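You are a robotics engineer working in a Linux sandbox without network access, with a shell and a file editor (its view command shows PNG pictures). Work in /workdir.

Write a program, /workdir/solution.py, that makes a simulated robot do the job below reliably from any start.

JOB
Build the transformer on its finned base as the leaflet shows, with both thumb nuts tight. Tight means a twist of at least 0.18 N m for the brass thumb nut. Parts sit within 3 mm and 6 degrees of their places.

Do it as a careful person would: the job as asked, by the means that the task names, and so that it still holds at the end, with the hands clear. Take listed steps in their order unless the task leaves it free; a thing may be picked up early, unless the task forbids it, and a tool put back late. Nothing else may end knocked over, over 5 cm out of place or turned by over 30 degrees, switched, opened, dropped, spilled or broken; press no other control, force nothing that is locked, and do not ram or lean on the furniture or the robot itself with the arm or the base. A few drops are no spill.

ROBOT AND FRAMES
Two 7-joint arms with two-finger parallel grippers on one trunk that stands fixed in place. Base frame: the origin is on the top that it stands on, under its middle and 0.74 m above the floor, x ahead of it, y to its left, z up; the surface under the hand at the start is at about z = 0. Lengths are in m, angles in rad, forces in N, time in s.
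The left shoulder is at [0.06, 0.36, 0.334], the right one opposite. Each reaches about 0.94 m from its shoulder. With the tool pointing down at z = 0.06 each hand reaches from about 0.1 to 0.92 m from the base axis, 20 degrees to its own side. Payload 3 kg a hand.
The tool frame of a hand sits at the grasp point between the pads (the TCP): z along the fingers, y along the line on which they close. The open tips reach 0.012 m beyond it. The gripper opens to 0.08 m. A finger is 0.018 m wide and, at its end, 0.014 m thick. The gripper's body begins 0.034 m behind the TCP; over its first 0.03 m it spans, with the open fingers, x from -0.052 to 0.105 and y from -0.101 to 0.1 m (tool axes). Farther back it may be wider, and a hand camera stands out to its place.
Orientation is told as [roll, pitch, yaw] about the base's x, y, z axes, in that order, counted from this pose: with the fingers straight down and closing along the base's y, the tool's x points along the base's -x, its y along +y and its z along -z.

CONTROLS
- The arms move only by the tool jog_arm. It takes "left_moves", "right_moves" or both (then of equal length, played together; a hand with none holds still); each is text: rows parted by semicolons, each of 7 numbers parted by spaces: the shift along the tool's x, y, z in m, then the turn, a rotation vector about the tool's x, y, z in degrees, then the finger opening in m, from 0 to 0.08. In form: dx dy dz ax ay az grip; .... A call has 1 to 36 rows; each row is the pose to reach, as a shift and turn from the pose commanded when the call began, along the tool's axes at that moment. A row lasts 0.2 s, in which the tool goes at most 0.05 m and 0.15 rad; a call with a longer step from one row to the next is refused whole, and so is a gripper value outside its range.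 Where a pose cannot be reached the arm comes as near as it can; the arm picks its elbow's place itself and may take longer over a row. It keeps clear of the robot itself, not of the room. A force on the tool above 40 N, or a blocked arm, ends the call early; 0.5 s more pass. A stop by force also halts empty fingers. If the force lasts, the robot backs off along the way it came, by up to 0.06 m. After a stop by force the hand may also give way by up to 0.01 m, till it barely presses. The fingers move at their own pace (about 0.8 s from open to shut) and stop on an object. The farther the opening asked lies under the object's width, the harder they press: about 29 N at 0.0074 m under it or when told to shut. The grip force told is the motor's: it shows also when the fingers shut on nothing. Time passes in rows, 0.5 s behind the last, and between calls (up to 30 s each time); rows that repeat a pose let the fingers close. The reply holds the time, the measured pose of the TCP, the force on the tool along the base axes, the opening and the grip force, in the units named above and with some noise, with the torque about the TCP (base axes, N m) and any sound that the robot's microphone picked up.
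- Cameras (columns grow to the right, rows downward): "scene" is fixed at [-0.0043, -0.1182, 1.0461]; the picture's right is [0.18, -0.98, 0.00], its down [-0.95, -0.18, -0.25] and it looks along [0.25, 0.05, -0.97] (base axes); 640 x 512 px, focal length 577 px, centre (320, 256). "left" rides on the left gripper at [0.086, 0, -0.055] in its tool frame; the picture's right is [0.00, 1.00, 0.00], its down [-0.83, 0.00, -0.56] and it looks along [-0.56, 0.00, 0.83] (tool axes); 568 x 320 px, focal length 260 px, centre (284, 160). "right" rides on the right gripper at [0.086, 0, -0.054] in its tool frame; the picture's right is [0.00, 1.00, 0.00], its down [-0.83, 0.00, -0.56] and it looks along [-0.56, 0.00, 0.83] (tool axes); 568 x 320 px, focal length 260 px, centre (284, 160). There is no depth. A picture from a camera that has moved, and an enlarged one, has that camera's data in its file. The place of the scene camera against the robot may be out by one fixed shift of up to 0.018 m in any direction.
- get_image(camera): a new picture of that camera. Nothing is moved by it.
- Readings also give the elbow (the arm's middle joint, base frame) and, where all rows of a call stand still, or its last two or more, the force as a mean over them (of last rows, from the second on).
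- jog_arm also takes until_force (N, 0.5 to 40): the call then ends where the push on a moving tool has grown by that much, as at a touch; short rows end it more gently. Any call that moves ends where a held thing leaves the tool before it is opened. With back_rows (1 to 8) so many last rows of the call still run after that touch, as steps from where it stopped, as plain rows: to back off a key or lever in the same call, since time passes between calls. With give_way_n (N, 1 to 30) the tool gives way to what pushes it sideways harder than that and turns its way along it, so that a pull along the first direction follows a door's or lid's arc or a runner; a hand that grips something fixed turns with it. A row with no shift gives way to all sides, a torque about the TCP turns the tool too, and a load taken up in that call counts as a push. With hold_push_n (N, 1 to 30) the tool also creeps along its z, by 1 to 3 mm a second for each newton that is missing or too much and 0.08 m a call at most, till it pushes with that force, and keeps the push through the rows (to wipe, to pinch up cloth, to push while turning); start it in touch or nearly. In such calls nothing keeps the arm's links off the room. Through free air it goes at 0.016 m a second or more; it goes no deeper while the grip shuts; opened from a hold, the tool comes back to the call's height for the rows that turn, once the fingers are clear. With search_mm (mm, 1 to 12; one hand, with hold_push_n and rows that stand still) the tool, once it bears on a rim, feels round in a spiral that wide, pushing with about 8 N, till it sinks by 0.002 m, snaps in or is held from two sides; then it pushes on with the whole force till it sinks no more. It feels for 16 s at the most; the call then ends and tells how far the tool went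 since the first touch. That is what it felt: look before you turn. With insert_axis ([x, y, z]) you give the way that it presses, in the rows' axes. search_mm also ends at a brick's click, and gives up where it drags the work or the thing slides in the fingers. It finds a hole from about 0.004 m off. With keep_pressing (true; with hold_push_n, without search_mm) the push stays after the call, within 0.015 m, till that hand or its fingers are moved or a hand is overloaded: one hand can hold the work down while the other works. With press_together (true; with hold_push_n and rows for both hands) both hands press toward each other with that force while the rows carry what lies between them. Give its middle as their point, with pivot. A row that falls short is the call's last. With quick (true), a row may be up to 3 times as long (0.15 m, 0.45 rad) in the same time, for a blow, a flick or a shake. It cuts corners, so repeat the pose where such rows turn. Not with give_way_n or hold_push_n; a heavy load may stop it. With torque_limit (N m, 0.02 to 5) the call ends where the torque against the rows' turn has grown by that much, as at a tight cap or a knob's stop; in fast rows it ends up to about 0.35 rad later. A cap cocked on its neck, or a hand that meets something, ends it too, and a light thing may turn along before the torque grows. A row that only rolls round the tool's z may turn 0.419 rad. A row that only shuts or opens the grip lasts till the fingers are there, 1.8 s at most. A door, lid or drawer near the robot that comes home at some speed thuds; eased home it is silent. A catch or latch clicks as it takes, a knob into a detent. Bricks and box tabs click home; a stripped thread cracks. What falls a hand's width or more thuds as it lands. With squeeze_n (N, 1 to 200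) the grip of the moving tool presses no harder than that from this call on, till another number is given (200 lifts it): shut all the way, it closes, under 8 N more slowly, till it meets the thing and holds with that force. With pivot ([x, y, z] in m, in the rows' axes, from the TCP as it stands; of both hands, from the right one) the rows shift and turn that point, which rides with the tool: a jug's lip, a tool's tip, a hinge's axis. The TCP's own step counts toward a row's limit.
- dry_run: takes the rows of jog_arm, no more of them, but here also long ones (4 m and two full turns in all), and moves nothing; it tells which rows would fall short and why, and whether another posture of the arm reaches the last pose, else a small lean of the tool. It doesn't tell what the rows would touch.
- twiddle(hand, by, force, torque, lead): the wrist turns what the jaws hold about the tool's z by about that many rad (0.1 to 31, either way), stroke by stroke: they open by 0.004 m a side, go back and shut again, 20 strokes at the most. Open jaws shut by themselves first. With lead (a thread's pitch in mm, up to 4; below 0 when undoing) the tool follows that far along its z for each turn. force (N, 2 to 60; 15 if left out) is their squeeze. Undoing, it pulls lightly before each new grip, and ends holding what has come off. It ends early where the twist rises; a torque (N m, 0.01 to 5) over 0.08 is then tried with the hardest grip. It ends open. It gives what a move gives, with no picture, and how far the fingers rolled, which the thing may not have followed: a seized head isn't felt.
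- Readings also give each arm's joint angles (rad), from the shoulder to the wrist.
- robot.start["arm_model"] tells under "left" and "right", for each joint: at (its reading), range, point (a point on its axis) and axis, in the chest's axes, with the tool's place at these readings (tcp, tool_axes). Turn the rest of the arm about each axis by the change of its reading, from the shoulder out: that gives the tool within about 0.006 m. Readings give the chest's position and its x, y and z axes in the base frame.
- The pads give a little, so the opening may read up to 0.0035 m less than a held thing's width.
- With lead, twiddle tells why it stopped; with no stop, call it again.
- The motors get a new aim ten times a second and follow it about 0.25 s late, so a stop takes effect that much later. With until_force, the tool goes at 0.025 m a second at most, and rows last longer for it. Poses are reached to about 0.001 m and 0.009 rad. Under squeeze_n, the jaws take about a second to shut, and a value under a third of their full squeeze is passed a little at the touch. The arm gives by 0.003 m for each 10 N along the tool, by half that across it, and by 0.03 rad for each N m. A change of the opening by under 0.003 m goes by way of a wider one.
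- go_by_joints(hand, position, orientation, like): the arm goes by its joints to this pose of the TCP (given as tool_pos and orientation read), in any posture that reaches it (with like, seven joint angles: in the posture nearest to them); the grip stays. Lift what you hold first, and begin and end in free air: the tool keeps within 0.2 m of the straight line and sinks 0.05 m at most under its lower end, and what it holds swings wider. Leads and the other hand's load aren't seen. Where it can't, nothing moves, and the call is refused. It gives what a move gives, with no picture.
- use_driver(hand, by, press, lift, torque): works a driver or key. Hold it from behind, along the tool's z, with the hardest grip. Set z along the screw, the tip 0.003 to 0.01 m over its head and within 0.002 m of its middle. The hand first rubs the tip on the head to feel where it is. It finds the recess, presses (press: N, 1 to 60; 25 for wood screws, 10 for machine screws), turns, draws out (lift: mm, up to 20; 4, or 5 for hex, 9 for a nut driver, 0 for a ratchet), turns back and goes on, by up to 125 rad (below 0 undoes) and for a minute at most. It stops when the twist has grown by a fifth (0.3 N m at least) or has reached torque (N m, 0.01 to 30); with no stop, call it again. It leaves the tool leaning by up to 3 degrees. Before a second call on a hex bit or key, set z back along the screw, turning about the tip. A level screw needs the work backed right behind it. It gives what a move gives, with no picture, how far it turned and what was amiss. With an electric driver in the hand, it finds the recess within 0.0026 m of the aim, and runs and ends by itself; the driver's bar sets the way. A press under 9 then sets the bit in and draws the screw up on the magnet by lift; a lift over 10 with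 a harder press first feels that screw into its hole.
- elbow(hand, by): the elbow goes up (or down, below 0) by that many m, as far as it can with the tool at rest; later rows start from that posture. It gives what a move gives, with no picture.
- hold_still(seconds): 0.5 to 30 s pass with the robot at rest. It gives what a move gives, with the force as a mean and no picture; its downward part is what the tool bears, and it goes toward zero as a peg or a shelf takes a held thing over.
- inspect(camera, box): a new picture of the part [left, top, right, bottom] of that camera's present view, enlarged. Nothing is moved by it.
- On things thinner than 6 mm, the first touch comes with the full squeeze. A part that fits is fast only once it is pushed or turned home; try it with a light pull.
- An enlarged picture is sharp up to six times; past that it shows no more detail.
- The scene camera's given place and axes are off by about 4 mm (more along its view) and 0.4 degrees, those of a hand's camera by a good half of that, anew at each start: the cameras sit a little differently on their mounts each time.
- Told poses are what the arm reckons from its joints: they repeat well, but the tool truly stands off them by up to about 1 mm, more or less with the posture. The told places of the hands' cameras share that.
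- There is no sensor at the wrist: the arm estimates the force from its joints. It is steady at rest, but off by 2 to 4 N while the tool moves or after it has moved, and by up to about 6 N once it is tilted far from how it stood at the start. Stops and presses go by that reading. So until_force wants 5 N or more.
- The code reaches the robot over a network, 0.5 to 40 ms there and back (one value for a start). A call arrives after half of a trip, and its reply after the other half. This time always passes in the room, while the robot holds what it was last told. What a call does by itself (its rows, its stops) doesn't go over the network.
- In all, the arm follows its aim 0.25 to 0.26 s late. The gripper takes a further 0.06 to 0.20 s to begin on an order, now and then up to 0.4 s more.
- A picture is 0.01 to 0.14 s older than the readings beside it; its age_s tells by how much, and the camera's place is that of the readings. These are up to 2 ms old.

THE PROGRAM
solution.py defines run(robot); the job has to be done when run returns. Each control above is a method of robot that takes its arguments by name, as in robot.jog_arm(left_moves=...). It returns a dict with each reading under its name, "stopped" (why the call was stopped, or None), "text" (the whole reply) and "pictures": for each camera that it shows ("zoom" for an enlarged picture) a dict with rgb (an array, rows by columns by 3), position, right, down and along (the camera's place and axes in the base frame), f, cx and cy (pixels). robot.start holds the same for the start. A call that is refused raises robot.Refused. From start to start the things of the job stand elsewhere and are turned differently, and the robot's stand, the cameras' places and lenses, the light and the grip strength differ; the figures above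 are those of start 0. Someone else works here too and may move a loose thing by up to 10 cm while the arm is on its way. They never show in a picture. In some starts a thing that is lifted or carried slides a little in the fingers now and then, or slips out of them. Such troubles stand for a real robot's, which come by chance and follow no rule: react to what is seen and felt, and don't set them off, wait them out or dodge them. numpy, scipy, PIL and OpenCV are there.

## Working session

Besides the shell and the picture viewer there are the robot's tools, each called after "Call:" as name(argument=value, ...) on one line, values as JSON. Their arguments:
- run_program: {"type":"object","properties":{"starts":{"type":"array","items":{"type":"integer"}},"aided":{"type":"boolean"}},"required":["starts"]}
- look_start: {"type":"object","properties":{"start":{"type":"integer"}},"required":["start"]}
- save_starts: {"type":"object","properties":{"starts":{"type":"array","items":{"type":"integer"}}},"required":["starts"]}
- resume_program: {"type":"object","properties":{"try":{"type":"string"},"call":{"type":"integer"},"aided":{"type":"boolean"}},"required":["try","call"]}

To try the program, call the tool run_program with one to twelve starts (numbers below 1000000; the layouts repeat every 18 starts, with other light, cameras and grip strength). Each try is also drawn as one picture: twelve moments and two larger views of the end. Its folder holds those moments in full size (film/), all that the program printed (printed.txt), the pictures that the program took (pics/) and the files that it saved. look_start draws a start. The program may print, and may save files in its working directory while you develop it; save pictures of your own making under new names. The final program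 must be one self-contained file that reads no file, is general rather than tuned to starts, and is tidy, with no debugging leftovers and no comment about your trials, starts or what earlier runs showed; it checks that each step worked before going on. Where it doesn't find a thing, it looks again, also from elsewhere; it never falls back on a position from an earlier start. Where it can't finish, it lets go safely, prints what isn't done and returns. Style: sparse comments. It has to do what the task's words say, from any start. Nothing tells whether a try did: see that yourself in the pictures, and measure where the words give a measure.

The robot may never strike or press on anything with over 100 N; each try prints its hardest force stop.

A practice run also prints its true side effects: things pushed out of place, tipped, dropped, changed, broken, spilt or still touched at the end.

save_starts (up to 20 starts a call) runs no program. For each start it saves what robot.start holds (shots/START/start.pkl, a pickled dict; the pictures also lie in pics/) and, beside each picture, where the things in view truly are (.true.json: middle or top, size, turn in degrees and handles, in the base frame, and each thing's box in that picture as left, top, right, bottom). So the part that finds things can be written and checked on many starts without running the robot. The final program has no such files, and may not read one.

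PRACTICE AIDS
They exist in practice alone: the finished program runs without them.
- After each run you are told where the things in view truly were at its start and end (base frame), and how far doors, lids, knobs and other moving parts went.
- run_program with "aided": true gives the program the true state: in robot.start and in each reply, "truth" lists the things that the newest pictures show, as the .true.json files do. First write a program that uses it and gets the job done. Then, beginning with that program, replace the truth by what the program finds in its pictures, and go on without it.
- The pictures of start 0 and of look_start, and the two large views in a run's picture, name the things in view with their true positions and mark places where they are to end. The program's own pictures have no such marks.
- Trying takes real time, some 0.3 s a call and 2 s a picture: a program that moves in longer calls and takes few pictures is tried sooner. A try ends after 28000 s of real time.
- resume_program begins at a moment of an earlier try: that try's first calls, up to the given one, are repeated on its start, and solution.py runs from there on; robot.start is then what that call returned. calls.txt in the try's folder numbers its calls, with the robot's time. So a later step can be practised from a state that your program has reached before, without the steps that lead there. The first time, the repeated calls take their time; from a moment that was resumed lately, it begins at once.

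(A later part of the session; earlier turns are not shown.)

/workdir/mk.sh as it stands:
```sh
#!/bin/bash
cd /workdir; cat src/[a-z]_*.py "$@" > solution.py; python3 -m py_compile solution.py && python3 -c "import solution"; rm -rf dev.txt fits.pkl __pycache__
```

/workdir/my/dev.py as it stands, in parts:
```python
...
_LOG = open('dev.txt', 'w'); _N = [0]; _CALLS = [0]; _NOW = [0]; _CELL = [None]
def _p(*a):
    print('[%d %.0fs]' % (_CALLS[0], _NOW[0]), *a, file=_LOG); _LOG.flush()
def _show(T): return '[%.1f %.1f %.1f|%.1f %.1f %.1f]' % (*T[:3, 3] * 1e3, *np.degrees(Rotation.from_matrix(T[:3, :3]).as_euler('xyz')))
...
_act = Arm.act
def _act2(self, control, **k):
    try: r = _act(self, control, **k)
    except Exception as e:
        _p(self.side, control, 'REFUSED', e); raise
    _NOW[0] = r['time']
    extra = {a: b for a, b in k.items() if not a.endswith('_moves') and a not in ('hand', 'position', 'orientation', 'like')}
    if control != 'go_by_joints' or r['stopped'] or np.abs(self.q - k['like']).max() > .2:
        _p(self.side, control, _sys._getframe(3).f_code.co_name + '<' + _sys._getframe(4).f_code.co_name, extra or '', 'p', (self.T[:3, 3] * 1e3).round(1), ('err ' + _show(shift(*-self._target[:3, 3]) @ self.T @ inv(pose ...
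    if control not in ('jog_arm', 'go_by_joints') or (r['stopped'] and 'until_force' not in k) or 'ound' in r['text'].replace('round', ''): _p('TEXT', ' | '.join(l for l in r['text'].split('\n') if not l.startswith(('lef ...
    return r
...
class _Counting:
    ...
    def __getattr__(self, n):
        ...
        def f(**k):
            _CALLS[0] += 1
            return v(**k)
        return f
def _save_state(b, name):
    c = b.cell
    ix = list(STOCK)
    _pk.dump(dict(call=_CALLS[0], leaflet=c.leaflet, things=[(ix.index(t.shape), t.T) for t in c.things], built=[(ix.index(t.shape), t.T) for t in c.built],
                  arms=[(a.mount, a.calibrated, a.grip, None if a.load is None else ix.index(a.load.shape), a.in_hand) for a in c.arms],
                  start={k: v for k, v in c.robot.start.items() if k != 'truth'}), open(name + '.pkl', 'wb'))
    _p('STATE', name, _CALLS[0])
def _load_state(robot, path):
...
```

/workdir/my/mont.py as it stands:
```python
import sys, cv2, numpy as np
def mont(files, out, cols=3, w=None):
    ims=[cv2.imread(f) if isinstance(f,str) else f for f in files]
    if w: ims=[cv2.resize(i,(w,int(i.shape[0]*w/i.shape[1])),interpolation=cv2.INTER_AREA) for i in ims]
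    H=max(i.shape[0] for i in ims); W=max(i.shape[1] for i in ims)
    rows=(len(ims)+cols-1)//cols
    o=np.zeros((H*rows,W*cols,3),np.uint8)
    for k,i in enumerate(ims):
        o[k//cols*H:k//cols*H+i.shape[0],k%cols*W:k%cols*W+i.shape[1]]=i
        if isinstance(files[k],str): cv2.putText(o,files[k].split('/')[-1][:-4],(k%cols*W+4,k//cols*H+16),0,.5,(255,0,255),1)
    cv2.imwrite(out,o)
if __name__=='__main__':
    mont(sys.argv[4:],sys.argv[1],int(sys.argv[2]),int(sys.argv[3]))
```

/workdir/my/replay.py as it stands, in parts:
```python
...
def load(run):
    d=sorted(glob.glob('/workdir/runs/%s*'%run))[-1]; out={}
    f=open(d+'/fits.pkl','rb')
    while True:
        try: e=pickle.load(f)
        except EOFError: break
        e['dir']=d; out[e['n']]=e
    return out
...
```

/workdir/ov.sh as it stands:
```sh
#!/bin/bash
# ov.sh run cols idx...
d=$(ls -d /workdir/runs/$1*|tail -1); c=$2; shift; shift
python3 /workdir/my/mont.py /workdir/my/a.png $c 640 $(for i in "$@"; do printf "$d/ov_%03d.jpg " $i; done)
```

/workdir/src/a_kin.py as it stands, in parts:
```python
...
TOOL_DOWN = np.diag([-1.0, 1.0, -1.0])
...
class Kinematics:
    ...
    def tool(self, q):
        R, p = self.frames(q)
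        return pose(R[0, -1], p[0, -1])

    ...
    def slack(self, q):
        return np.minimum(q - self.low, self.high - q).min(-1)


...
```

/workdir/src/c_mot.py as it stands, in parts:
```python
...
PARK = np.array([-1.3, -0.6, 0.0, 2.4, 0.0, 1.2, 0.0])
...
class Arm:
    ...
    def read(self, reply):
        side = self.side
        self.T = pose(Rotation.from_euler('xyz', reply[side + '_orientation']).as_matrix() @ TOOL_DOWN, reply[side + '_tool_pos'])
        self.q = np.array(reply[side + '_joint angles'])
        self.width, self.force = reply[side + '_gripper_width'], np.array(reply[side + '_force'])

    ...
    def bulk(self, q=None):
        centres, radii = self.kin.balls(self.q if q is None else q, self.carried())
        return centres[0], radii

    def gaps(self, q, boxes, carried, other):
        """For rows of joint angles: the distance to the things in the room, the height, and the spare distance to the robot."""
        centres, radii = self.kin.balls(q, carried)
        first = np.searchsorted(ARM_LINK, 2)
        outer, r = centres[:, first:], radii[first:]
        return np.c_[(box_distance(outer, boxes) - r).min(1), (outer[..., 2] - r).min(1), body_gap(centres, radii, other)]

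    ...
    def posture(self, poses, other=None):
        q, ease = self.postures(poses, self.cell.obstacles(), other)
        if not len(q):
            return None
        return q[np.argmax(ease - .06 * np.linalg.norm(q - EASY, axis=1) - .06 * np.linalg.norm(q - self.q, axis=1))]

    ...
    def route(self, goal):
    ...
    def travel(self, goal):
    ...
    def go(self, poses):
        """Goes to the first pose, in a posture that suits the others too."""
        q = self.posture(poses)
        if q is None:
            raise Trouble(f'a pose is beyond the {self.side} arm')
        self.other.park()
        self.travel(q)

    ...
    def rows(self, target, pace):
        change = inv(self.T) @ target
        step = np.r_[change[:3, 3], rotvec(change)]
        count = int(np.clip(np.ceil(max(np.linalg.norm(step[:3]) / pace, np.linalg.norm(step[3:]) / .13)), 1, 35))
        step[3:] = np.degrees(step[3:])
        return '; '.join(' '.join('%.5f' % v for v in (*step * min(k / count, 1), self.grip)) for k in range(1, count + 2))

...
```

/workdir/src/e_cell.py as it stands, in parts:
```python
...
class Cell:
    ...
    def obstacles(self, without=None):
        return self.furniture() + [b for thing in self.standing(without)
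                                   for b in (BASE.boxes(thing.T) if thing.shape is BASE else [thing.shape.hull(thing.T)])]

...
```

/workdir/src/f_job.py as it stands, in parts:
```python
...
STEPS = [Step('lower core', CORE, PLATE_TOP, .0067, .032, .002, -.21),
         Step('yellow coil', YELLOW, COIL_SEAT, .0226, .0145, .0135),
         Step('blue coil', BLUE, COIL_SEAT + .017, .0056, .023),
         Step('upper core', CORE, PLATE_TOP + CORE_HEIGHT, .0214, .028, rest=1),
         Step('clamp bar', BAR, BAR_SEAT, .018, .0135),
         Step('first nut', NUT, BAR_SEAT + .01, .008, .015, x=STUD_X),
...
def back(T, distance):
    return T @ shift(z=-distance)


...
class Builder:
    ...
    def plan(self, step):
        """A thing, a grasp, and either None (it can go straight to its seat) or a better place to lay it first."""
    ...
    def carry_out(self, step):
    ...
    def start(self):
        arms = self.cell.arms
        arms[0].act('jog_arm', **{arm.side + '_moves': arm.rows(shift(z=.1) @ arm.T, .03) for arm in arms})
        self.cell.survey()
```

View /workdir/start0/pics/000_scene.png

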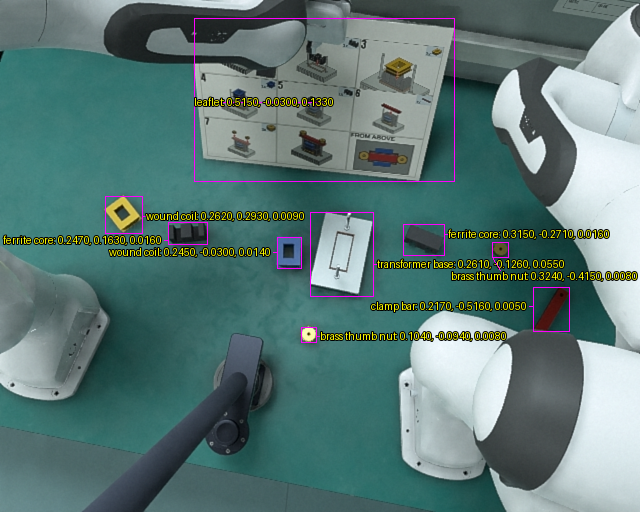

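```bash
cd /workdir && ls runs/019_start9 && cat runs/019_start9/dev.txt | cut -c1-220 | tail -70; ls data shots pics | head -60
```

```text
calls.txt
dev.txt
film
film.png
fits.pkl
ov_001.jpg
ov_002.jpg
ov_003.jpg
ov_004.jpg
ov_005.jpg
ov_006.jpg
ov_007.jpg
ov_008.jpg
ov_009.jpg
ov_010.jpg
ov_011.jpg
ov_012.jpg
ov_013.jpg
ov_014.jpg
ov_015.jpg
ov_016.jpg
ov_017.jpg
ov_018.jpg
pics
printed.txt
solution.py
state0.pkl
state1.pkl
[20 0s] STATE state0 20
[20 0s] >> plan lower core
[20 0s] << plan ('left', '[335.4 29.9 -1.7|-0.1 0.2 64.4]', 'tool', '[336.3 31.9 30.3|0.1 -12.2 -115.6]', 0.14, np.float64(3.51), None) cpu 0.1
[20 0s] >> calibrate left
[31 27s]   recognise#1 base [192. -87.  25.] [191.8 -89.2 -0.9|-0.1 0.0 154.9]
[31 27s]   fit#2 calibrate base share 0.76 n 446 d [-0.4 -0.4 1.3|0.0 -0.1 -0.2] mount [-0.4 1.7 -1.7|0.2 -0.1 0.2]
[31 27s]   fit#3 calibrate base share 0.76 n 442 d [-0.0 -0.1 0.4|-0.0 -0.0 -0.1] mount [0.3 0.3 -0.3|0.0 -0.1 0.1]
[31 27s] << calibrate [-0.1 2.0 -2.1|0.2 -0.2 0.3] base [192.5 -89.0 0.8|-0.0 -0.0 154.7] cpu 0.6
[31 27s] >> plan lower core
[31 27s] << plan ('left', '[335.4 29.9 -1.7|-0.1 0.2 64.4]', 'tool', '[336.3 31.9 30.3|0.1 -12.2 -115.6]', 0.14, np.float64(3.51), None) cpu 0.1
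[31 27s] >> pick  
[35 31s]   fit#4 refit core share 0.82 n 182 d [-0.4 -0.8 2.1|-0.0 -0.1 -0.2] 
[36 33s] left jog_arm move<pick  p [339.2  38.   65.7] err [-0.8 0.4 -0.9|0.1 0.1 -0.1] w 51.2 F [-0.4  0.2 -1.5]  
[37 33s]   fit#5 refit core share 0.90 n 177 d [-0.1 0.2 0.2|-0.1 -0.3 0.1] 
[38 34s] left jog_arm move<pick  p [338.4  34.7  50.2] err [0.3 0.3 -0.0|0.1 -0.0 -0.2] w 51.2 F [ 1.1  0.4 -1.7]  
[39 36s] left jog_arm pick<g {'until_force': 8} p [336.3  30.6  32.7] err [-0.2 -0.4 0.1|0.1 -0.0 -0.2] w 51.2 F [ 0.3  0.3 -3.1]  
[40 37s] left jog_arm set_grip<pick  p [336.9  30.9  32.5] err [0.6 0.3 -0.2|-0.0 0.0 0.3] w 26.8 F [ 0.3  1.3 -2.2]  
[41 39s] left jog_arm move<pick  p [348.6  55.1 169.9] err [-0.3 -0.9 0.3|0.0 0.1 -0.0] w 26.8 F [-0.2 -1.6 -3.7]  
[42 39s]   fit#6 check_load core share 0.80 n 136 d [-0.5 0.3 0.2|-0.1 -0.1 -0.3] 
[42 39s] >> insert left lower core
[45 41s]   fit#7 refit base share 0.79 n 374 d [-1.1 -0.3 1.1|0.1 0.2 -0.2] 
[46 41s]   fit#8 check_load core share 0.93 n 136 d [-0.4 -0.1 0.0|-0.1 0.1 0.1] 
[47 43s] left jog_arm move<line_up  p [196.6 -89.7  77.1] err [1.0 0.6 0.2|-0.0 -0.3 -0.2] w 26.8 F [-1.1 -0.9 -3.1]  
[48 43s]   fit#9 refit base share 0.87 n 224 d [0.6 0.2 -0.4|0.1 0.0 0.1] 
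[48 43s]   fit#10 check_load core share 0.86 n 93 d [-1.0 0.0 -0.1|-0.0 0.4 -0.1] 
[49 44s] left jog_arm move<line_up  p [195.6 -90.3  74.2] err [-0.1 0.2 0.0|0.0 0.1 0.2] w 26.8 F [-2.   0.  -3.4]  
[50 44s]   fit#11 refit base share 0.84 n 218 d [0.2 0.0 -0.2|0.1 0.0 0.0] 
[50 44s]   fit#12 check_load core share 0.83 n 102 d [0.1 0.1 -0.1|0.1 -0.0 -0.1] 
[51 47s] left jog_arm insert<g {'until_force': 6} p [194.4 -90.7  63.3] err [-1.0 -0.4 3.2|0.1 0.0 0.1] w 26.8 F [ 0.4  0.1 -3. ] stopped in row 9 (left hand): the force on the tool changed by as much as was asked; the c
[52 48s] left jog_arm insert<g {'hold_push_n': 12, 'give_way_n': 2} p [193.4 -89.8  58.1] err [-1.0 0.9 -5.2|0.0 0.0 0.0] w 26.8 F [ 2.  -0.4  8.9]  
[53 48s]   fit#13 refit base share 0.78 n 199 d [0.2 0.1 -0.1|0.0 0.1 0.0] 
[53 48s]   fit#14 check_load core share 0.87 n 78 d [-0.2 -0.1 0.4|-0.1 0.1 -0.1] 
[53 48s] LEFT [-0.66 -0.66 -0.62 -0.62 -0.87 -0.87 -0.84 -0.84] -1.253985723033625
[54 50s] left jog_arm set_grip<let_go  p [193.2 -89.6  58.2] err [-0.2 0.2 0.1|0.0 0.0 0.0] w 40.8 F [ 0.5 -0.3 -1.4]  
[54 50s] >> verify left lower core 
[55 52s] left jog_arm move<verify  p [192.4 -88.6 103.5] err [-0.8 1.0 -4.7|0.5 0.1 0.0] w 40.8 F [ 0.1  1.6 -2.2]  
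[56 52s] left jog_arm move<verify  p [193.5 -89.2 107.8] err [0.3 0.4 -0.4|-0.1 0.5 0.1] w 40.8 F [-0.2  1.1 -1.2]  
[57 52s]   fit#15 refit base share 0.74 n 286 d [-0.5 -0.0 0.7|0.0 0.2 0.0] 
[57 52s]   fit#16 verify core share 0.80 n 151 d [-2.9 -0.4 -2.6|-0.1 0.3 0.3] 
[58 54s] left jog_arm move<verify  p [193.  -89.1 158.7] err [-0.5 0.1 -0.3|0.0 0.0 0.0] w 40.8 F [ 1.4 -1.  -2.3]  
[58 54s] STATE state1 58
[58 54s] >> plan yellow coil
[58 54s] << plan ('left', '[339.5 125.6 1.7|-0.0 -0.1 141.7]', 'tool', '[350.1 117.2 16.2|-0.0 -0.1 141.7]', 0.14, np.float64(3.34), None) cpu 0.0
[58 54s] >> pick  
[61 56s]   fit#17 refit yellow coil share 0.92 n 196 d [-2.6 -0.2 0.2|0.0 0.2 -0.3] 
[62 57s] left jog_arm move<pick  p [352.6 115.6  51.3] err [0.3 -0.1 -0.1|0.2 -0.2 0.1] w 75.6 F [ 0.5 -0.7 -1.7]  
[63 57s]   fit#18 refit yellow coil share 0.89 n 236 d [0.5 0.3 -0.8|-0.0 0.2 -0.0] 
[64 59s] left jog_arm move<pick  p [351.9 116.5  33.5] err [0.2 0.7 -0.1|0.2 -0.2 0.2] w 75.6 F [-1.1 -0.4 -1.6]  
[65 60s] left jog_arm pick<g {'until_force': 8} p [351.5 115.5  15.7] err [-0.2 -0.3 0.1|-0.3 0.3 -0.2] w 75.6 F [0.2 1.3 0.3]  
[66 62s] left jog_arm set_grip<pick  p [351.5 115.5  15.8] err [0.0 0.0 0.1|-0.0 -0.0 -0.1] w 52.0 F [0.2 1.3 0.1]  
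[67 64s] left jog_arm move<pick  p [351.7 116.2 150.6] err [-0.3 -0.1 -5.2|-0.3 -0.2 0.1] w 0.0 F [ 0.1  1.5 -1.4] stopped in row 8 (left hand): the held thing left the tool; the commanded pose is now the measured one 
[67 64s] TEXT time: 63.8 | left joints allow a turn about the tool's z of: [0.349, -5.934] | stopped in row 8 (left hand): the held thing left the tool; the commanded pose is now the measured one
[67 64s] !! pick the left arm was stopped: stopped in row 8 (left hand): the held thing left the tool; the commanded pose is now the measured one
data:
survey

pics:

shots:
0
1
10
11
12
13
14
15
16
17
2
3
4
5
6
7
8
9
```

```bash
cd /workdir && cat > my/p1.py <<'EOF'

def run(robot):
    b = Builder(_Counting(robot)); b.start()
    for k, step in enumerate(STEPS[:6]):
        _save_state(b, 'state%d' % k)
        try: b.carry_out(step)
        except Trouble as e:
            print('trouble', step.name, e); return
    _save_state(b, 'state_end')
EOF
./mk.sh my/dev.py my/p1.py
```

```text
(no output)
```

Call:
run_program(starts=[12,0], aided=true)

```text
start 12: the program ran to its end; ended at 64 s after 63 calls; force stops 0; side effects: none; picture: runs/020_start12/film.png
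truly, at the start (base frame, m): transformer base middle [0.358, 0.022, 0.055], turned 97.0 degrees; ferrite core middle [0.252, -0.048, 0.016], turned -97.0 degrees; wound coil middle [0.299, 0.179, 0.009], turned -58.0 degrees; wound coil middle [0.244, 0.315, 0.014], turned -139.0 degrees; ferrite core middle [0.315, -0.182, 0.016], turned -116.0 degrees; clamp bar middle [0.303, -0.262, 0.005], turned -3.0 degrees; brass thumb nut middle [0.509, -0.195, 0.008], turned -13.0 degrees; brass thumb nut middle [0.356, -0.105, 0.008], turned -29.0 degrees; leaflet middle [0.568, 0.071, 0.133], turned -87.0 degrees
truly, at the end (base frame, m): transformer base middle [0.358, 0.023, 0.055], turned 97.0 degrees; ferrite core middle [0.358, 0.023, 0.042], turned -83.0 degrees; wound coil middle [0.299, 0.179, 0.009], turned -58.0 degrees; wound coil middle [0.244, 0.315, 0.014], turned -139.0 degrees; ferrite core middle [0.315, -0.182, 0.016], turned -116.0 degrees; clamp bar middle [0.303, -0.262, 0.005], turned -3.0 degrees; brass thumb nut middle [0.509, -0.195, 0.008], turned -13.0 degrees; brass thumb nut middle [0.356, -0.105, 0.008], turned -29.0 degrees; leaflet middle [0.568, 0.071, 0.133], turned -87.0 degrees
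trouble yellow coil the left arm finds no way

start 0: the program ran to its end; ended at 38 s after 42 calls; force stops 0; side effects: none; picture: runs/020_start0/film.png
truly, at the start (base frame, m): transformer base middle [0.261, -0.126, 0.055], turned 179.0 degrees; ferrite core middle [0.247, 0.163, 0.016], turned 107.0 degrees; wound coil middle [0.262, 0.293, 0.009], turned -40.0 degrees; wound coil middle [0.245, -0.03, 0.014], turned -80.0 degrees; ferrite core middle [0.315, -0.271, 0.016], turned -103.0 degrees; clamp bar middle [0.217, -0.516, 0.005], turned 156.0 degrees; brass thumb nut middle [0.324, -0.415, 0.008], turned 144.0 degrees; brass thumb nut middle [0.104, -0.094, 0.008], turned 56.0 degrees; leaflet middle [0.515, -0.03, 0.133], turned -86.0 degrees
truly, at the end (base frame, m): transformer base middle [0.261, -0.126, 0.055], turned 179.0 degrees; ferrite core middle [0.247, 0.163, 0.016], turned 107.0 degrees; wound coil middle [0.262, 0.293, 0.009], turned -40.0 degrees; wound coil middle [0.245, -0.03, 0.014], turned -80.0 degrees; ferrite core middle [0.315, -0.271, 0.016], turned -103.0 degrees; clamp bar middle [0.217, -0.516, 0.005], turned 156.0 degrees; brass thumb nut middle [0.324, -0.415, 0.008], turned 144.0 degrees; brass thumb nut middle [0.104, -0.094, 0.008], turned 56.0 degrees; leaflet middle [0.515, -0.03, 0.133], turned -86.0 degrees
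trouble lower core the right arm finds no way
```

```bash
cd /workdir && tail -22 runs/020_start12/dev.txt | cut -c1-330; echo; tail -22 runs/020_start0/dev.txt | cut -c1-330; tail -12 runs/020_start0/calls.txt | cut -c1-400
```

```text
[46 47s]   fit#20 check_load core share 0.92 n 74 d [-0.2 -0.0 0.1|-0.1 -0.1 0.0] 
[46 47s] LEFT [ 0.28  0.28 -0.   -0.   -0.07 -0.07 -0.35 -0.36] -0.18465488234517546
[47 49s] left jog_arm set_grip<let_go  p [358.   20.8  57.7] err [-0.1 0.0 0.0|0.1 -0.0 -0.0] w 40.7 F [-1.2  1.   1.4]  
[47 49s] >> verify left lower core 
[48 50s] left jog_arm move<verify  p [357.4  22.2 104.4] err [-0.6 1.4 -3.3|-0.2 -0.1 0.5] w 40.7 F [1.  0.9 0.6]  
[49 51s] left jog_arm move<verify  p [358.   21.4 107.8] err [0.0 0.6 0.1|-0.2 -0.1 -0.0] w 40.7 F [ 1.5  1.7 -0.5]  
[50 51s]   fit#21 refit base share 0.97 n 264 d [-0.4 -0.0 0.1|-0.0 0.2 0.0] 
[50 51s]   fit#22 verify core share 0.83 n 149 d [0.4 -0.4 -0.2|-0.3 0.3 -0.0] 
[51 53s] left jog_arm move<verify  p [358.1  20.7 159.1] err [0.1 -0.7 0.1|0.0 -0.1 -0.0] w 40.7 F [1.3 0.3 1.1]  
[51 53s] STATE state1 51
[51 53s] >> plan yellow coil
[51 53s] << plan ('left', '[296.9 176.1 3.7|-0.0 0.1 121.7]', 'tool', '[289.8 187.6 18.2|0.0 -0.1 -58.3]', 0.14, np.float64(2.83), None) cpu 0.1
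[51 53s] >> pick  
[54 57s] left go_by_joints REFUSED it found no way there; nothing moved
[55 58s] left jog_arm travel<go  p [401.  102.6 263.4] err [0.0 0.0 -0.2|-0.0 0.0 -0.2] w 40.7 F [0.3 2.1 0.5]  
[57 60s] left go_by_joints REFUSED it found no way there; nothing moved
[58 61s] left jog_arm travel<go  p [348.4 161.4 223.1] err [-0.8 -0.2 -0.1|0.1 -0.0 -0.2] w 40.7 F [ 0.4 -1.4  2. ]  
[60 62s] left go_by_joints REFUSED it found no way there; nothing moved
[61 63s] left jog_arm travel<go  p [320.7 181.8 213.8] err [-0.7 0.2 0.2|0.0 0.0 -0.2] w 40.7 F [0.2 0.7 2.4]  
[62 63s] left go_by_joints REFUSED it found no way there; nothing moved
[63 64s] left jog_arm travel<go  p [321.2 181.5 243.5] err [0.5 -0.3 -0.3|0.0 0.0 0.0] w 40.7 F [-0.4  1.8 -1.3]  
[63 64s] !! pick the left arm finds no way

[8 7s]   recognise#2 yellow coil [263. 293.  17.] [262.3 291.6 4.3|0.1 0.0 140.1]
[9 7s]   recognise#3 blue coil [245. -30.  27.] None
[10 7s]   recognise#4 core [249. 162.  30.] [247.3 161.2 1.0|0.0 0.1 106.7]
[11 7s]   recognise#5 core [ 318. -256.   30.] [315.8 -275.4 34.9|-180.0 0.3 77.2]
[14 10s]   recognise#6 blue coil [250. -28.  27.] [247.9 -31.2 4.5|-0.1 0.1 100.3]
[15 10s]   recognise#7 nut [109. -94.  16.] [105.6 -97.6 2.0|-0.2 0.1 0.0]
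[16 10s]   recognise#8 nut [-63. 609.  16.] None
[22 18s]   recognise#9 clamp bar [ 218. -512.   10.] [214.8 -516.1 0.2|0.1 0.0 155.8]
[23 18s]   recognise#10 nut [ 322. -410.   16.] [322.5 -414.7 -0.6|0.0 -0.0 0.0]
[23 18s] STATE state0 23
[23 18s] >> plan lower core
[23 18s] << plan ('right', '[247.3 161.2 1.0|0.0 0.1 106.7]', 'tool', '[247.8 159.3 33.0|0.0 -12.0 106.7]', 0.14, np.float64(3.32), None) cpu 0.1
[23 18s] >> calibrate right
[33 32s] right go_by_joints REFUSED it found no way there; nothing moved
[34 33s] right jog_arm travel<go  p [ 253.6 -141.9  198.6] err [0.2 -0.2 -0.6|-0.0 0.1 0.1] w 80.0 F [-1.9  0.1 -1.5]  
[36 34s] right go_by_joints REFUSED it found no way there; nothing moved
[37 35s] right jog_arm travel<go  p [ 234.  -139.5  206.4] err [0.1 -0.2 0.4|0.0 0.3 0.1] w 80.0 F [-0.8 -0.9 -1.6]  
[39 36s] right go_by_joints REFUSED it found no way there; nothing moved
[40 37s] right jog_arm travel<go  p [ 226.3 -133.9  215.7] err [-0.4 -0.2 0.5|0.1 -0.0 -0.0] w 80.0 F [-0.7 -0.5 -0.9]  
[41 37s] right go_by_joints REFUSED it found no way there; nothing moved
[42 38s] right jog_arm travel<go  p [ 226.2 -133.8  245.1] err [-0.1 0.1 -0.6|0.0 0.0 0.0] w 80.0 F [-2.1 -0.6 -0.9]  
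[42 38s] !! calibrate the right arm finds no way
27 24.6 s go_by_joints
28 24.6 s get_image
29 26.7 s go_by_joints
30 28.3 s go_by_joints
31 30.0 s go_by_joints
32 31.5 s go_by_joints
33 32.6 s jog_arm
34 33.7 s go_by_joints
35 34.9 s jog_arm
36 35.8 s go_by_joints
37 37.0 s jog_arm
38 38.1 s jog_arm
```

```bash
cd /workdir && python3 - <<'EOF'
s=open('my/dev.py').read()
s=s.replace("_p(self.side, control, 'REFUSED', e); raise","_p(self.side, control, 'REFUSED', e, 'q', self.q, 'like', np.array(k.get('like', 0)), 'from', _show(self.T), 'to', np.array(k.get('position', 0)) * 1e3, np.degrees(k.get('orientation', 0))); raise")
s=s.replace("""            _CALLS[0] += 1
            return v(**k)""","""            r = v(**k)
            _CALLS[0] += 1
            return r""")
open('my/dev.py','w').write(s)
EOF
./mk.sh my/dev.py my/p1.py; grep -n "go_by_joints" runs/020_start12/calls.txt | tail; tail -15 runs/020_start12/calls.txt; python3 - <<'EOF'
import pickle,numpy as np
s=pickle.load(open('/workdir/shots/0/start.pkl','rb'))
print(np.array(s['arm_model']['left']['range']).T, np.array(s['arm_model']['right']['range']).T)
EOF
```

```text
23:23 20.2 s go_by_joints
24:24 22.2 s go_by_joints
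26:26 25.7 s go_by_joints
27:27 28.6 s go_by_joints
28:28 31.4 s go_by_joints
38:38 41.0 s go_by_joints
52:52 55.0 s go_by_joints
53:53 57.2 s go_by_joints
55:55 60.0 s go_by_joints
57:57 62.4 s go_by_joints
45 47.4 s jog_arm
46 47.4 s inspect
47 49.1 s jog_arm
48 50.4 s jog_arm
49 51.3 s jog_arm
50 51.3 s get_image
51 52.6 s jog_arm
52 55.0 s go_by_joints
53 57.2 s go_by_joints
54 58.3 s jog_arm
55 60.0 s go_by_joints
56 61.2 s jog_arm
57 62.4 s go_by_joints
58 63.4 s jog_arm
59 64.3 s jog_arm
[[-2.86234 -1.72788 -2.86234  0.10472 -2.86234 -0.57596 -3.64774]
 [ 2.86234  1.72788  2.86234  3.03687  2.86234  3.12414  2.07694]] [[-2.86234 -1.72788 -2.86234  0.10472 -2.86234 -0.57596 -3.64774]
 [ 2.86234  1.72788  2.86234  3.03687  2.86234  3.12414  2.07694]]
```

Call:
run_program(starts=[12,0], aided=true)

```text
start 12: the program ran to its end; ended at 39 s after 36 calls; force stops 0; side effects: none; picture: runs/021_start12/film.png
truly, at the start (base frame, m): transformer base middle [0.358, 0.022, 0.055], turned 97.0 degrees; ferrite core middle [0.252, -0.048, 0.016], turned -97.0 degrees; wound coil middle [0.299, 0.179, 0.009], turned -58.0 degrees; wound coil middle [0.244, 0.315, 0.014], turned -139.0 degrees; ferrite core middle [0.315, -0.182, 0.016], turned -116.0 degrees; clamp bar middle [0.303, -0.262, 0.005], turned -3.0 degrees; brass thumb nut middle [0.509, -0.195, 0.008], turned -13.0 degrees; brass thumb nut middle [0.356, -0.105, 0.008], turned -29.0 degrees; leaflet middle [0.568, 0.071, 0.133], turned -87.0 degrees
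truly, at the end (base frame, m): transformer base middle [0.358, 0.022, 0.055], turned 97.0 degrees; ferrite core middle [0.281, -0.065, 0.014], turned -98.0 degrees; wound coil middle [0.299, 0.179, 0.009], turned -58.0 degrees; wound coil middle [0.244, 0.315, 0.014], turned -139.0 degrees; ferrite core middle [0.315, -0.182, 0.016], turned -116.0 degrees; clamp bar middle [0.303, -0.262, 0.005], turned -3.0 degrees; brass thumb nut middle [0.509, -0.195, 0.008], turned -13.0 degrees; brass thumb nut middle [0.356, -0.105, 0.008], turned -29.0 degrees; leaflet middle [0.568, 0.071, 0.133], turned -87.0 degrees
trouble lower core the left arm was stopped: stopped in row 8 (left hand): the held thing left the tool; the commanded pose is now the measured one

start 0: the program ran to its end; ended at 17 s after 22 calls; force stops 0; side effects: none; picture: runs/021_start0/film.png
truly, at the start (base frame, m): transformer base middle [0.261, -0.126, 0.055], turned 179.0 degrees; ferrite core middle [0.247, 0.163, 0.016], turned 107.0 degrees; wound coil middle [0.262, 0.293, 0.009], turned -40.0 degrees; wound coil middle [0.245, -0.03, 0.014], turned -80.0 degrees; ferrite core middle [0.315, -0.271, 0.016], turned -103.0 degrees; clamp bar middle [0.217, -0.516, 0.005], turned 156.0 degrees; brass thumb nut middle [0.324, -0.415, 0.008], turned 144.0 degrees; brass thumb nut middle [0.104, -0.094, 0.008], turned 56.0 degrees; leaflet middle [0.515, -0.03, 0.133], turned -86.0 degrees
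truly, at the end (base frame, m): transformer base middle [0.261, -0.126, 0.055], turned 179.0 degrees; ferrite core middle [0.247, 0.163, 0.016], turned 107.0 degrees; wound coil middle [0.262, 0.293, 0.009], turned -40.0 degrees; wound coil middle [0.245, -0.03, 0.014], turned -80.0 degrees; ferrite core middle [0.315, -0.271, 0.016], turned -103.0 degrees; clamp bar middle [0.217, -0.516, 0.005], turned 156.0 degrees; brass thumb nut middle [0.324, -0.415, 0.008], turned 144.0 degrees; brass thumb nut middle [0.104, -0.094, 0.008], turned 56.0 degrees; leaflet middle [0.515, -0.03, 0.133], turned -86.0 degrees
trouble lower core no way to take hold of it
```

```bash
cd /workdir && tail -22 runs/021_start12/dev.txt | cut -c1-330; echo; tail -22 runs/021_start0/dev.txt | cut -c1-330; ./ov.sh 021_start0 3 1 2 3 4 5 6
```

```text
[13 7s]   recognise#7 nut [ 509. -197.   16.] [509.3 -201.7 1.6|-0.2 -0.1 0.0]
[14 7s]   recognise#8 nut [ 355. -106.   16.] [354.7 -110.1 1.6|-0.1 -0.0 0.0]
[14 7s] STATE state0 14
[14 7s] >> plan lower core
[14 7s] << plan ('left', '[249.9 -52.1 1.6|0.0 0.1 82.8]', 'tool', '[249.7 -54.0 33.6|0.0 -11.9 82.8]', 0.14, np.float64(3.51), None) cpu 0.1
[14 7s] >> calibrate left
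[25 22s]   recognise#9 base [356.  19.  29.] [358.6 19.3 2.3|-0.2 0.1 97.1]
[25 22s]   fit#10 calibrate base share 0.87 n 439 d [2.8 -0.1 -2.6|0.1 0.0 0.0] mount [0.6 1.0 3.8|0.1 0.2 0.0]
[25 22s]   fit#11 calibrate base share 0.87 n 439 d [0.0 0.0 -0.1|0.0 -0.0 0.0] mount [-0.0 0.1 0.1|0.0 0.0 -0.0]
[25 22s] << calibrate [0.6 1.1 3.9|0.1 0.2 0.0] base [358.3 22.1 -0.4|-0.0 0.0 97.1] cpu 0.7
[25 22s] >> plan lower core
[25 22s] << plan ('left', '[249.9 -52.1 1.6|0.0 0.1 82.8]', 'tool', '[249.7 -54.0 33.6|0.0 -11.9 82.8]', 0.14, np.float64(3.51), None) cpu 0.1
[25 22s] >> pick  
[30 31s]   fit#12 refit core share 0.91 n 195 d [3.7 -1.0 -2.0|-0.0 0.0 0.1] 
[31 33s] left jog_arm move<pick  p [250.4 -57.4  66.3] err [0.1 0.4 0.5|0.2 -0.0 0.1] w 51.0 F [ 2.2 -0.2  1.2]  
[32 33s]   fit#13 refit core share 0.92 n 157 d [0.6 0.3 0.3|0.0 0.4 -0.0] 
[33 34s] left jog_arm move<pick  p [250.3 -53.9  48.9] err [-0.2 -0.3 -0.6|0.1 -0.0 0.1] w 51.0 F [0.4 1.3 2. ]  
[34 36s] left jog_arm pick<g {'until_force': 8} p [252.  -50.2  32.6] err [1.0 -0.3 0.7|0.1 -0.0 0.1] w 51.0 F [-0.1 -0.5  1.6]  
[35 37s] left jog_arm set_grip<pick  p [251.6 -49.9  32.5] err [-0.4 0.3 -0.1|-0.0 -0.1 -0.6] w 26.6 F [ 1.  -0.1  1.7]  
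[36 39s] left jog_arm move<pick  p [247.6 -74.  151.5] err [-0.2 3.7 -18.0|-0.2 -0.0 -0.0] w 0.0 F [-0.4  1.   0.7] stopped in row 8 (left hand): the held thing left the tool; the commanded pose is now the measured one 
[36 39s] TEXT time: 39.2 | left joints allow a turn about the tool's z of: [0.698, -5.585] | stopped in row 8 (left hand): the held thing left the tool; the commanded pose is now the measured one
[36 39s] !! pick the left arm was stopped: stopped in row 8 (left hand): the held thing left the tool; the commanded pose is now the measured one

[1 2s] left jog_arm <module><_run_code  p [521.7  25.6 354.3]  w 80.0 F [ 1.8 -0.8 -0.3]  
[7 7s]   recognise#1 base [ 257. -125.   30.] [261.3 -128.9 4.0|-0.2 0.0 -1.3]
[8 7s]   recognise#2 yellow coil [263. 293.  17.] [262.1 291.5 4.2|0.1 -0.0 140.1]
[9 7s]   recognise#3 blue coil [245. -30.  27.] [245.2 -32.2 4.0|0.1 0.1 100.1]
[10 7s]   recognise#4 core [249. 162.  30.] [247.2 161.2 32.9|-180.0 0.1 106.7]
[11 7s]   recognise#5 core [ 318. -255.   30.] [315.6 -275.3 34.9|-180.0 0.3 77.2]
[14 10s]   recognise#6 nut [108. -94.  16.] [105.2 -97.8 2.1|-0.2 0.1 -0.0]
[15 10s]   recognise#7 nut [-62. 607.  16.] None
[21 17s]   recognise#8 clamp bar [ 219. -512.   10.] [215.0 -515.9 0.5|0.1 0.0 155.8]
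[22 17s]   recognise#9 nut [ 321. -411.   16.] [322.6 -414.8 -0.7|0.1 0.0 0.0]
[22 17s] STATE state0 22
[22 17s] >> plan lower core
[22 17s] !! plan no way to take hold of it
```

View /workdir/my/a.png

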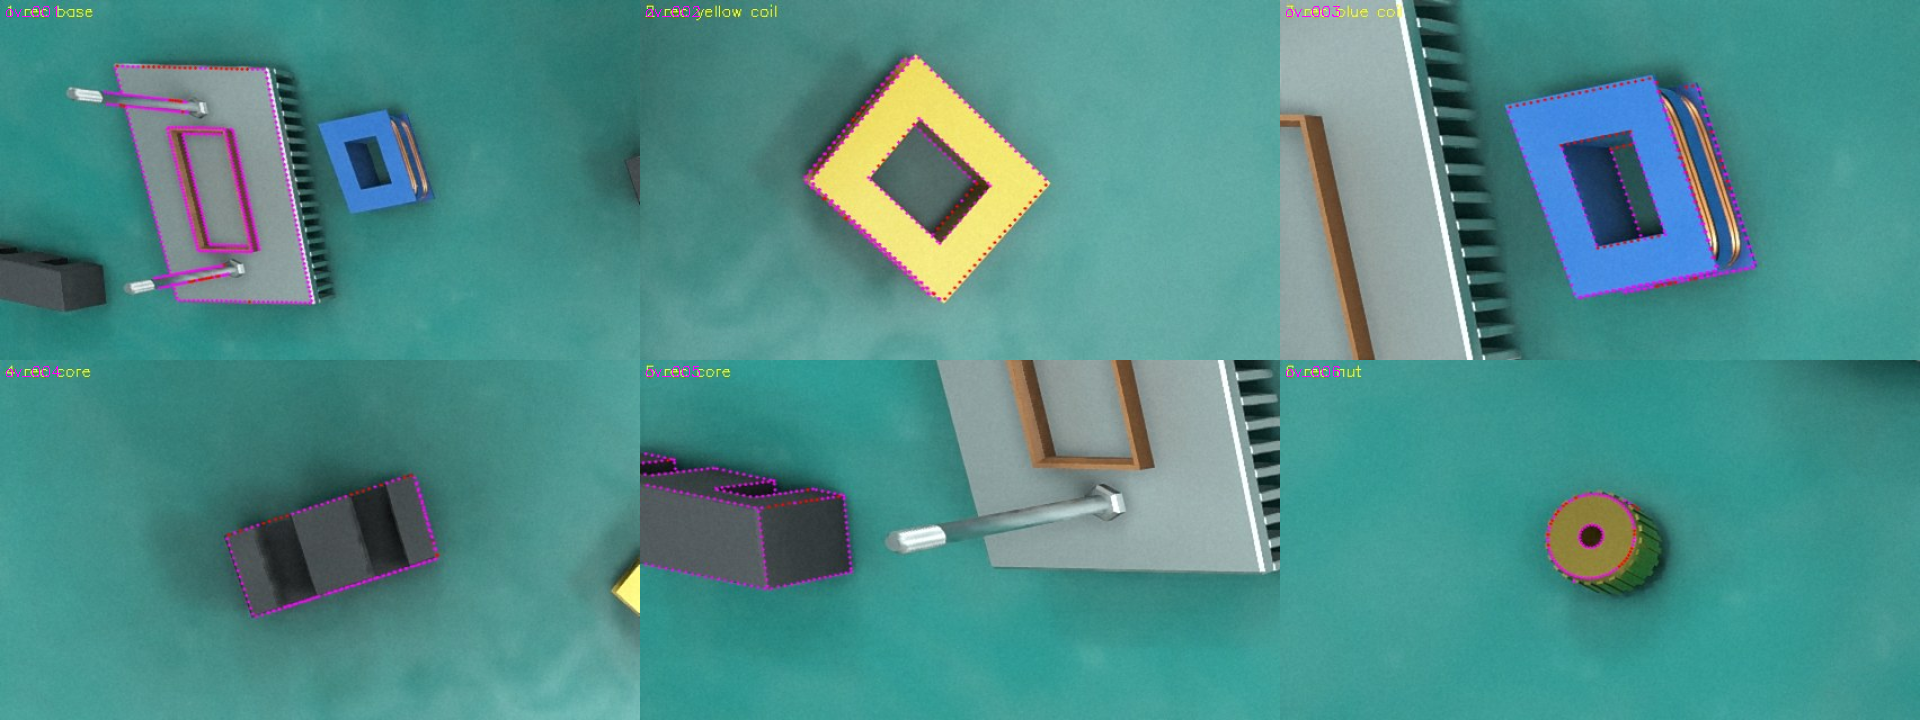

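```bash
cd /workdir && cat > my/p2.py <<'EOF'

def run(robot):
    b = _load_state(robot, '/workdir/runs/020_start12/state1.pkl')
    step = STEPS[1]
    thing, grasp, place = b.plan(step)
    arm = grasp.arm
    poses = [back(thing.T @ grasp.G, d) for d in (grasp.run_up, grasp.run_up / 2, 0)]
    q = arm.posture(poses)
    _p('from', arm.q, 'goal', q, 'route', arm.route(q))
    try: arm.go(poses)
    except Trouble as e: print(e)
    r = robot.dry_run(**{arm.side + '_moves': arm.rows(poses[0], .03)})
    print(r['text'])
EOF
./mk.sh my/dev.py my/p2.py
```

```text
(no output)
```

Call:
resume_program(try="020_start12", call=51, aided=true)

```text
start 12: the program ran to its end; ended at 63 s after 12 calls; force stops 0; side effects: none; picture: runs/022_start12/film.png
truly, at the start (base frame, m): transformer base middle [0.358, 0.022, 0.055], turned 97.0 degrees; ferrite core middle [0.252, -0.048, 0.016], turned -97.0 degrees; wound coil middle [0.299, 0.179, 0.009], turned -58.0 degrees; wound coil middle [0.244, 0.315, 0.014], turned -139.0 degrees; ferrite core middle [0.315, -0.182, 0.016], turned -116.0 degrees; clamp bar middle [0.303, -0.262, 0.005], turned -3.0 degrees; brass thumb nut middle [0.509, -0.195, 0.008], turned -13.0 degrees; brass thumb nut middle [0.356, -0.105, 0.008], turned -29.0 degrees; leaflet middle [0.568, 0.071, 0.133], turned -87.0 degrees
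truly, at the end (base frame, m): transformer base middle [0.358, 0.023, 0.055], turned 97.0 degrees; ferrite core middle [0.358, 0.023, 0.042], turned -83.0 degrees; wound coil middle [0.299, 0.179, 0.009], turned -58.0 degrees; ferrite core middle [0.315, -0.182, 0.016], turned -116.0 degrees; clamp bar middle [0.303, -0.262, 0.005], turned -3.0 degrees; brass thumb nut middle [0.509, -0.195, 0.008], turned -13.0 degrees; brass thumb nut middle [0.356, -0.105, 0.008], turned -29.0 degrees; leaflet middle [0.568, 0.071, 0.133], turned -87.0 degrees
the left arm finds no way
every row is in reach
```

```bash
cd /workdir && d=$(ls -d runs/*|tail -1); cat $d/dev.txt | cut -c1-400
```

```text
[51 0s] >> plan yellow coil
[51 0s] << plan ('left', '[296.9 176.1 3.7|-0.0 0.1 121.7]', 'tool', '[289.8 187.6 18.2|0.0 -0.1 -58.3]', 0.14, np.float64(2.83), None) cpu 0.1
[51 0s] from [-0.48  0.45  1.36  2.39 -0.69  0.97 -3.2 ] goal [-1.39  1.6   1.69  2.94 -1.46  1.63  0.53] route [array([-1.08,  1.22,  1.79,  2.5 , -1.11,  1.33, -0.94]), array([-1.39,  1.6 ,  1.69,  2.94, -1.46,  1.63,  0.53])]
[53 57s] left go_by_joints REFUSED it found no way there; nothing moved q [-1.06  1.31  1.65  2.78 -1.23  1.3  -0.92] like [-1.39  1.6   1.69  2.94 -1.46  1.63  0.53] from [261.7 103.8 154.2|-176.4 9.9 32.0] to [289.55 187.78 158.15] [  0.05  -0.12 -58.27]
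[54 58s] left jog_arm travel<go  p [261.2 104.1 184.4] err [-0.5 0.3 0.2|-0.0 0.0 -0.1] w 40.7 F [0.4 1.7 1.4]  
[54 58s] left go_by_joints REFUSED it found no way there; nothing moved q [-1.08  1.32  1.75  2.77 -1.13  1.35 -0.93] like [-1.24  1.46  1.72  2.86 -1.3   1.49 -0.2 ] from [261.2 104.1 184.4|-176.4 9.9 31.9] to [276.12 149.24 167.84] [  -5.21   -2.41 -103.93]
[55 59s] left jog_arm travel<go  p [261.4 103.9 214.3] err [0.2 -0.2 -0.1|0.1 0.1 -0.0] w 40.7 F [-0.7  1.5  0.3]  
[56 61s] left go_by_joints REFUSED it found no way there; nothing moved q [-1.2   1.39  1.8   2.82 -1.17  1.44 -0.46] like [-1.29  1.51  1.75  2.88 -1.32  1.55  0.04] from [273.8 136.8 191.4|-174.3 4.5 61.7] to [283.06 164.64 172.14] [ -3.77  -0.43 -88.66]
[57 62s] left jog_arm travel<go  p [274.2 136.7 221.2] err [0.4 -0.1 -0.2|0.1 0.1 -0.2] w 40.7 F [-0.9  1.2  1.2]  
[57 62s] left go_by_joints REFUSED it found no way there; nothing moved q [-1.2   1.4   1.9   2.79 -1.07  1.49 -0.46] like [-1.29  1.5   1.8   2.87 -1.27  1.56  0.03] from [274.2 136.7 221.2|-174.2 4.4 61.5] to [285.52 166.61 185.76] [ -3.76  -0.16 -88.49]
[58 62s] left jog_arm travel<go  p [274.2 136.7 251.3] err [0.0 0.0 0.1|-0.1 0.0 -0.0] w 40.7 F [0.3 0.1 1.3]  
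```

```bash
cd /workdir && cat > my/p2.py <<'EOF'

def run(robot):
    b = _load_state(robot, '/workdir/runs/020_start12/state1.pkl')
    arm = b.cell.arms[0]
    arm.travel(np.array([-0.9, 0.9, 1.6, 2.6, -1.0, 1.3, -0.9]))
    rng = np.random.default_rng(0)
    boxes, carried, other = b.cell.obstacles(), arm.carried(), arm.other.bulk()
    out = []
    n = 0
    while n < 110:
        q = arm.q + rng.normal(0, .3, 7)
        q[3] = rng.uniform(2.6, 3.0)
        if arm.kin.slack(q) < .03: continue
        g = arm.gaps(np.linspace(arm.q, q, 12), boxes, carried, other)
        if g[:, 0].min() < .04 or g[:, 1].min() < .13 or g[-1, 2] < -.01 or g[-1, 2] > .06: continue
        T = arm.kin.tool(q)
        if T[2, 2] > -.6: continue
        n += 1
        q0 = arm.q
        try:
            r = _act(arm, 'go_by_joints', hand=arm.side, position=T[:3, 3].tolist(), orientation=Rotation.from_matrix(T[:3, :3] @ TOOL_DOWN).as_euler('xyz').tolist(), like=q.tolist())
            ok = 'ok  '
        except robot.Refused as e:
            ok = 'NO  ' + str(e)[:30]
        _p(ok, q, 'slack %.2f' % arm.kin.slack(q), 'gap %.3f %.3f' % (g[-1, 2], g[:, 2].min()), 'got', arm.q - q if ok == 'ok  ' else '')
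        out.append((q0, q, ok, arm.q))
    _pk.dump(out, open('out.pkl', 'wb'))
EOF
./mk.sh my/dev.py my/p2.py
```

```text
(no output)
```

Call:
resume_program(try="020_start12", call=51, aided=true)

```text
start 12: the simulator could not run this start; take another
```

```bash
cd /workdir && d=$(ls -d runs/*|tail -1); python3 - <<EOF
import pickle,numpy as np
np.set_printoptions(precision=2,suppress=True,linewidth=200)
L=[l for l in open('$d/dev.txt') if ' ok ' in l or ' NO ' in l]
o=pickle.load(open('$d/out.pkl','rb'))
for l,e in sorted(zip(L,o),key=lambda x:x[1][1][3])[30:]: print(l.strip()[8:170])
EOF
```

```text
Traceback (most recent call last):
  File "<stdin>", line 4, in <module>
FileNotFoundError: [Errno 2] No such file or directory: 'runs/023_start12/out.pkl'
```

```bash
cd /workdir && d=$(ls -d runs/*|tail -1); ls -la $d; cat $d/dev.txt | cut -c1-200 | tail -40
```

```text
total 84
drwxr-xr-x  3 agent agent  4096 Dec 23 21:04 .
drwxr-xr-x 42 agent agent  4096 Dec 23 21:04 ..
drwxr-xr-x  2 agent agent  4096 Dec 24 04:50 .link
-rw-r--r--  1 agent agent     0 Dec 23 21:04 dev.txt
-rw-r--r--  1 agent agent     0 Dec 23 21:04 fits.pkl
-rw-r--r--  1 agent agent     0 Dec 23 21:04 printed.txt
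-rw-r--r--  1 agent agent 69923 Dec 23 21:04 solution.py
```

```bash
cd /workdir && cat >> my/dev.py <<'EOF'
import threading as _th
def _dog():
    t0 = _time.time()
    while True:
        _time.sleep(5)
        if _time.process_time() > 500 or _time.time() - t0 > 1500:
            print('WATCHDOG', file=_LOG); _LOG.flush(); _os._exit(3)
_th.Thread(target=_dog, daemon=True).start()
EOF
cat > my/t7.py <<'EOF'
import sys, os, types
os.chdir('/tmp')
src = ''.join(open('/workdir/src/' + f).read() for f in sorted(os.listdir('/workdir/src'))) + open('/workdir/my/dev.py').read()
exec(src)
s = _pk.load(open('/workdir/runs/020_start12/state1.pkl', 'rb'))
R = types.SimpleNamespace(start=s['start'], Refused=Exception)
b = _load_state(R, '/workdir/runs/020_start12/state1.pkl')
arm = b.cell.arms[0]; arm.other.q = PARK
q = np.array([-0.9, 0.9, 1.6, 2.6, -1.0, 1.3, -0.9])
print(arm.gaps(q[None], b.cell.obstacles(), arm.carried(), arm.other.bulk())*1e3, _show(arm.kin.tool(q)))
for q in ([-1.39,1.6,1.69,2.94,-1.46,1.63,0.53],[-1.24,1.46,1.72,2.86,-1.3,1.49,-0.2],[-1.2,1.39,1.8,2.82,-1.17,1.44,-0.46],[-1.29,1.5,1.8,2.87,-1.27,1.56,0.03]):
    q=np.array(q); print(arm.gaps(q[None], b.cell.obstacles(), arm.carried(), arm.other.bulk())*1e3, _show(arm.kin.tool(q)))
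EOF
timeout 60 python3 my/t7.py
```

```text
[[ 18.46 112.98 128.7 ]] [316.5 126.6 139.1|-162.4 -3.7 40.3]
[[123.52 144.05  33.65]] [288.7 188.6 156.2|179.8 -0.3 121.5]
[[ 80.03 149.29  58.9 ]] [276.0 151.5 165.7|-174.7 2.0 76.1]
[[ 83.37 173.51  72.97]] [274.1 136.6 190.4|-174.2 4.7 61.5]
[[110.04 170.62  57.31]] [283.9 165.6 185.5|-176.5 0.1 90.8]
```

```bash
cd /workdir && cat > my/p2.py <<'EOF'

def run(robot):
    b = _load_state(robot, '/workdir/runs/020_start12/state1.pkl')
    arm = b.cell.arms[0]
    arm.travel(np.array([-1.2, 1.3, 1.8, 2.7, -1.17, 1.44, -0.46]))
    rng = np.random.default_rng(0)
    boxes, carried, other = b.cell.obstacles(), arm.carried(), arm.other.bulk()
    out = []
    for _ in range(3000):
        if len(out) >= 70: break
        q = arm.q + rng.normal(0, .3, 7)
        q[3] = rng.uniform(2.7, 3.0)
        if arm.kin.slack(q) < .03: continue
        g = arm.gaps(np.linspace(arm.q, q, 12), boxes, carried, other)
        if g[:, 0].min() < .04 or g[:, 1].min() < .13 or g[-1, 2] < 0: continue
        T = arm.kin.tool(q)
        if T[2, 2] > -.6: continue
        q0 = arm.q
        try:
            r = _act(arm, 'go_by_joints', hand=arm.side, position=T[:3, 3].tolist(), orientation=Rotation.from_matrix(T[:3, :3] @ TOOL_DOWN).as_euler('xyz').tolist(), like=q.tolist())
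            ok = 'ok  '
        except robot.Refused as e:
            ok = 'NO  ' + str(e)[:30]
        _p(ok, q, 'slack %.2f' % arm.kin.slack(q), 'gap %.3f %.3f' % (g[-1, 2], g[:, 2].min()), 'got', arm.q - q if ok == 'ok  ' else '')
        out.append((q0, q, ok, arm.q))
    _pk.dump(out, open('out.pkl', 'wb'))
EOF
./mk.sh my/dev.py my/p2.py
```

```text
(no output)
```

Call:
resume_program(try="020_start12", call=51, aided=true)

```text
start 12: the program ran to its end; ended at 140 s after 72 calls; force stops 0; side effects: none; picture: runs/024_start12/film.png
truly, at the start (base frame, m): transformer base middle [0.358, 0.022, 0.055], turned 97.0 degrees; ferrite core middle [0.252, -0.048, 0.016], turned -97.0 degrees; wound coil middle [0.299, 0.179, 0.009], turned -58.0 degrees; wound coil middle [0.244, 0.315, 0.014], turned -139.0 degrees; ferrite core middle [0.315, -0.182, 0.016], turned -116.0 degrees; clamp bar middle [0.303, -0.262, 0.005], turned -3.0 degrees; brass thumb nut middle [0.509, -0.195, 0.008], turned -13.0 degrees; brass thumb nut middle [0.356, -0.105, 0.008], turned -29.0 degrees; leaflet middle [0.568, 0.071, 0.133], turned -87.0 degrees
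truly, at the end (base frame, m): transformer base middle [0.358, 0.023, 0.055], turned 97.0 degrees; ferrite core middle [0.358, 0.023, 0.042], turned -83.0 degrees; wound coil middle [0.299, 0.179, 0.009], turned -58.0 degrees; ferrite core middle [0.315, -0.182, 0.016], turned -116.0 degrees; clamp bar middle [0.303, -0.262, 0.005], turned -3.0 degrees; brass thumb nut middle [0.509, -0.195, 0.008], turned -13.0 degrees; brass thumb nut middle [0.356, -0.105, 0.008], turned -29.0 degrees
```

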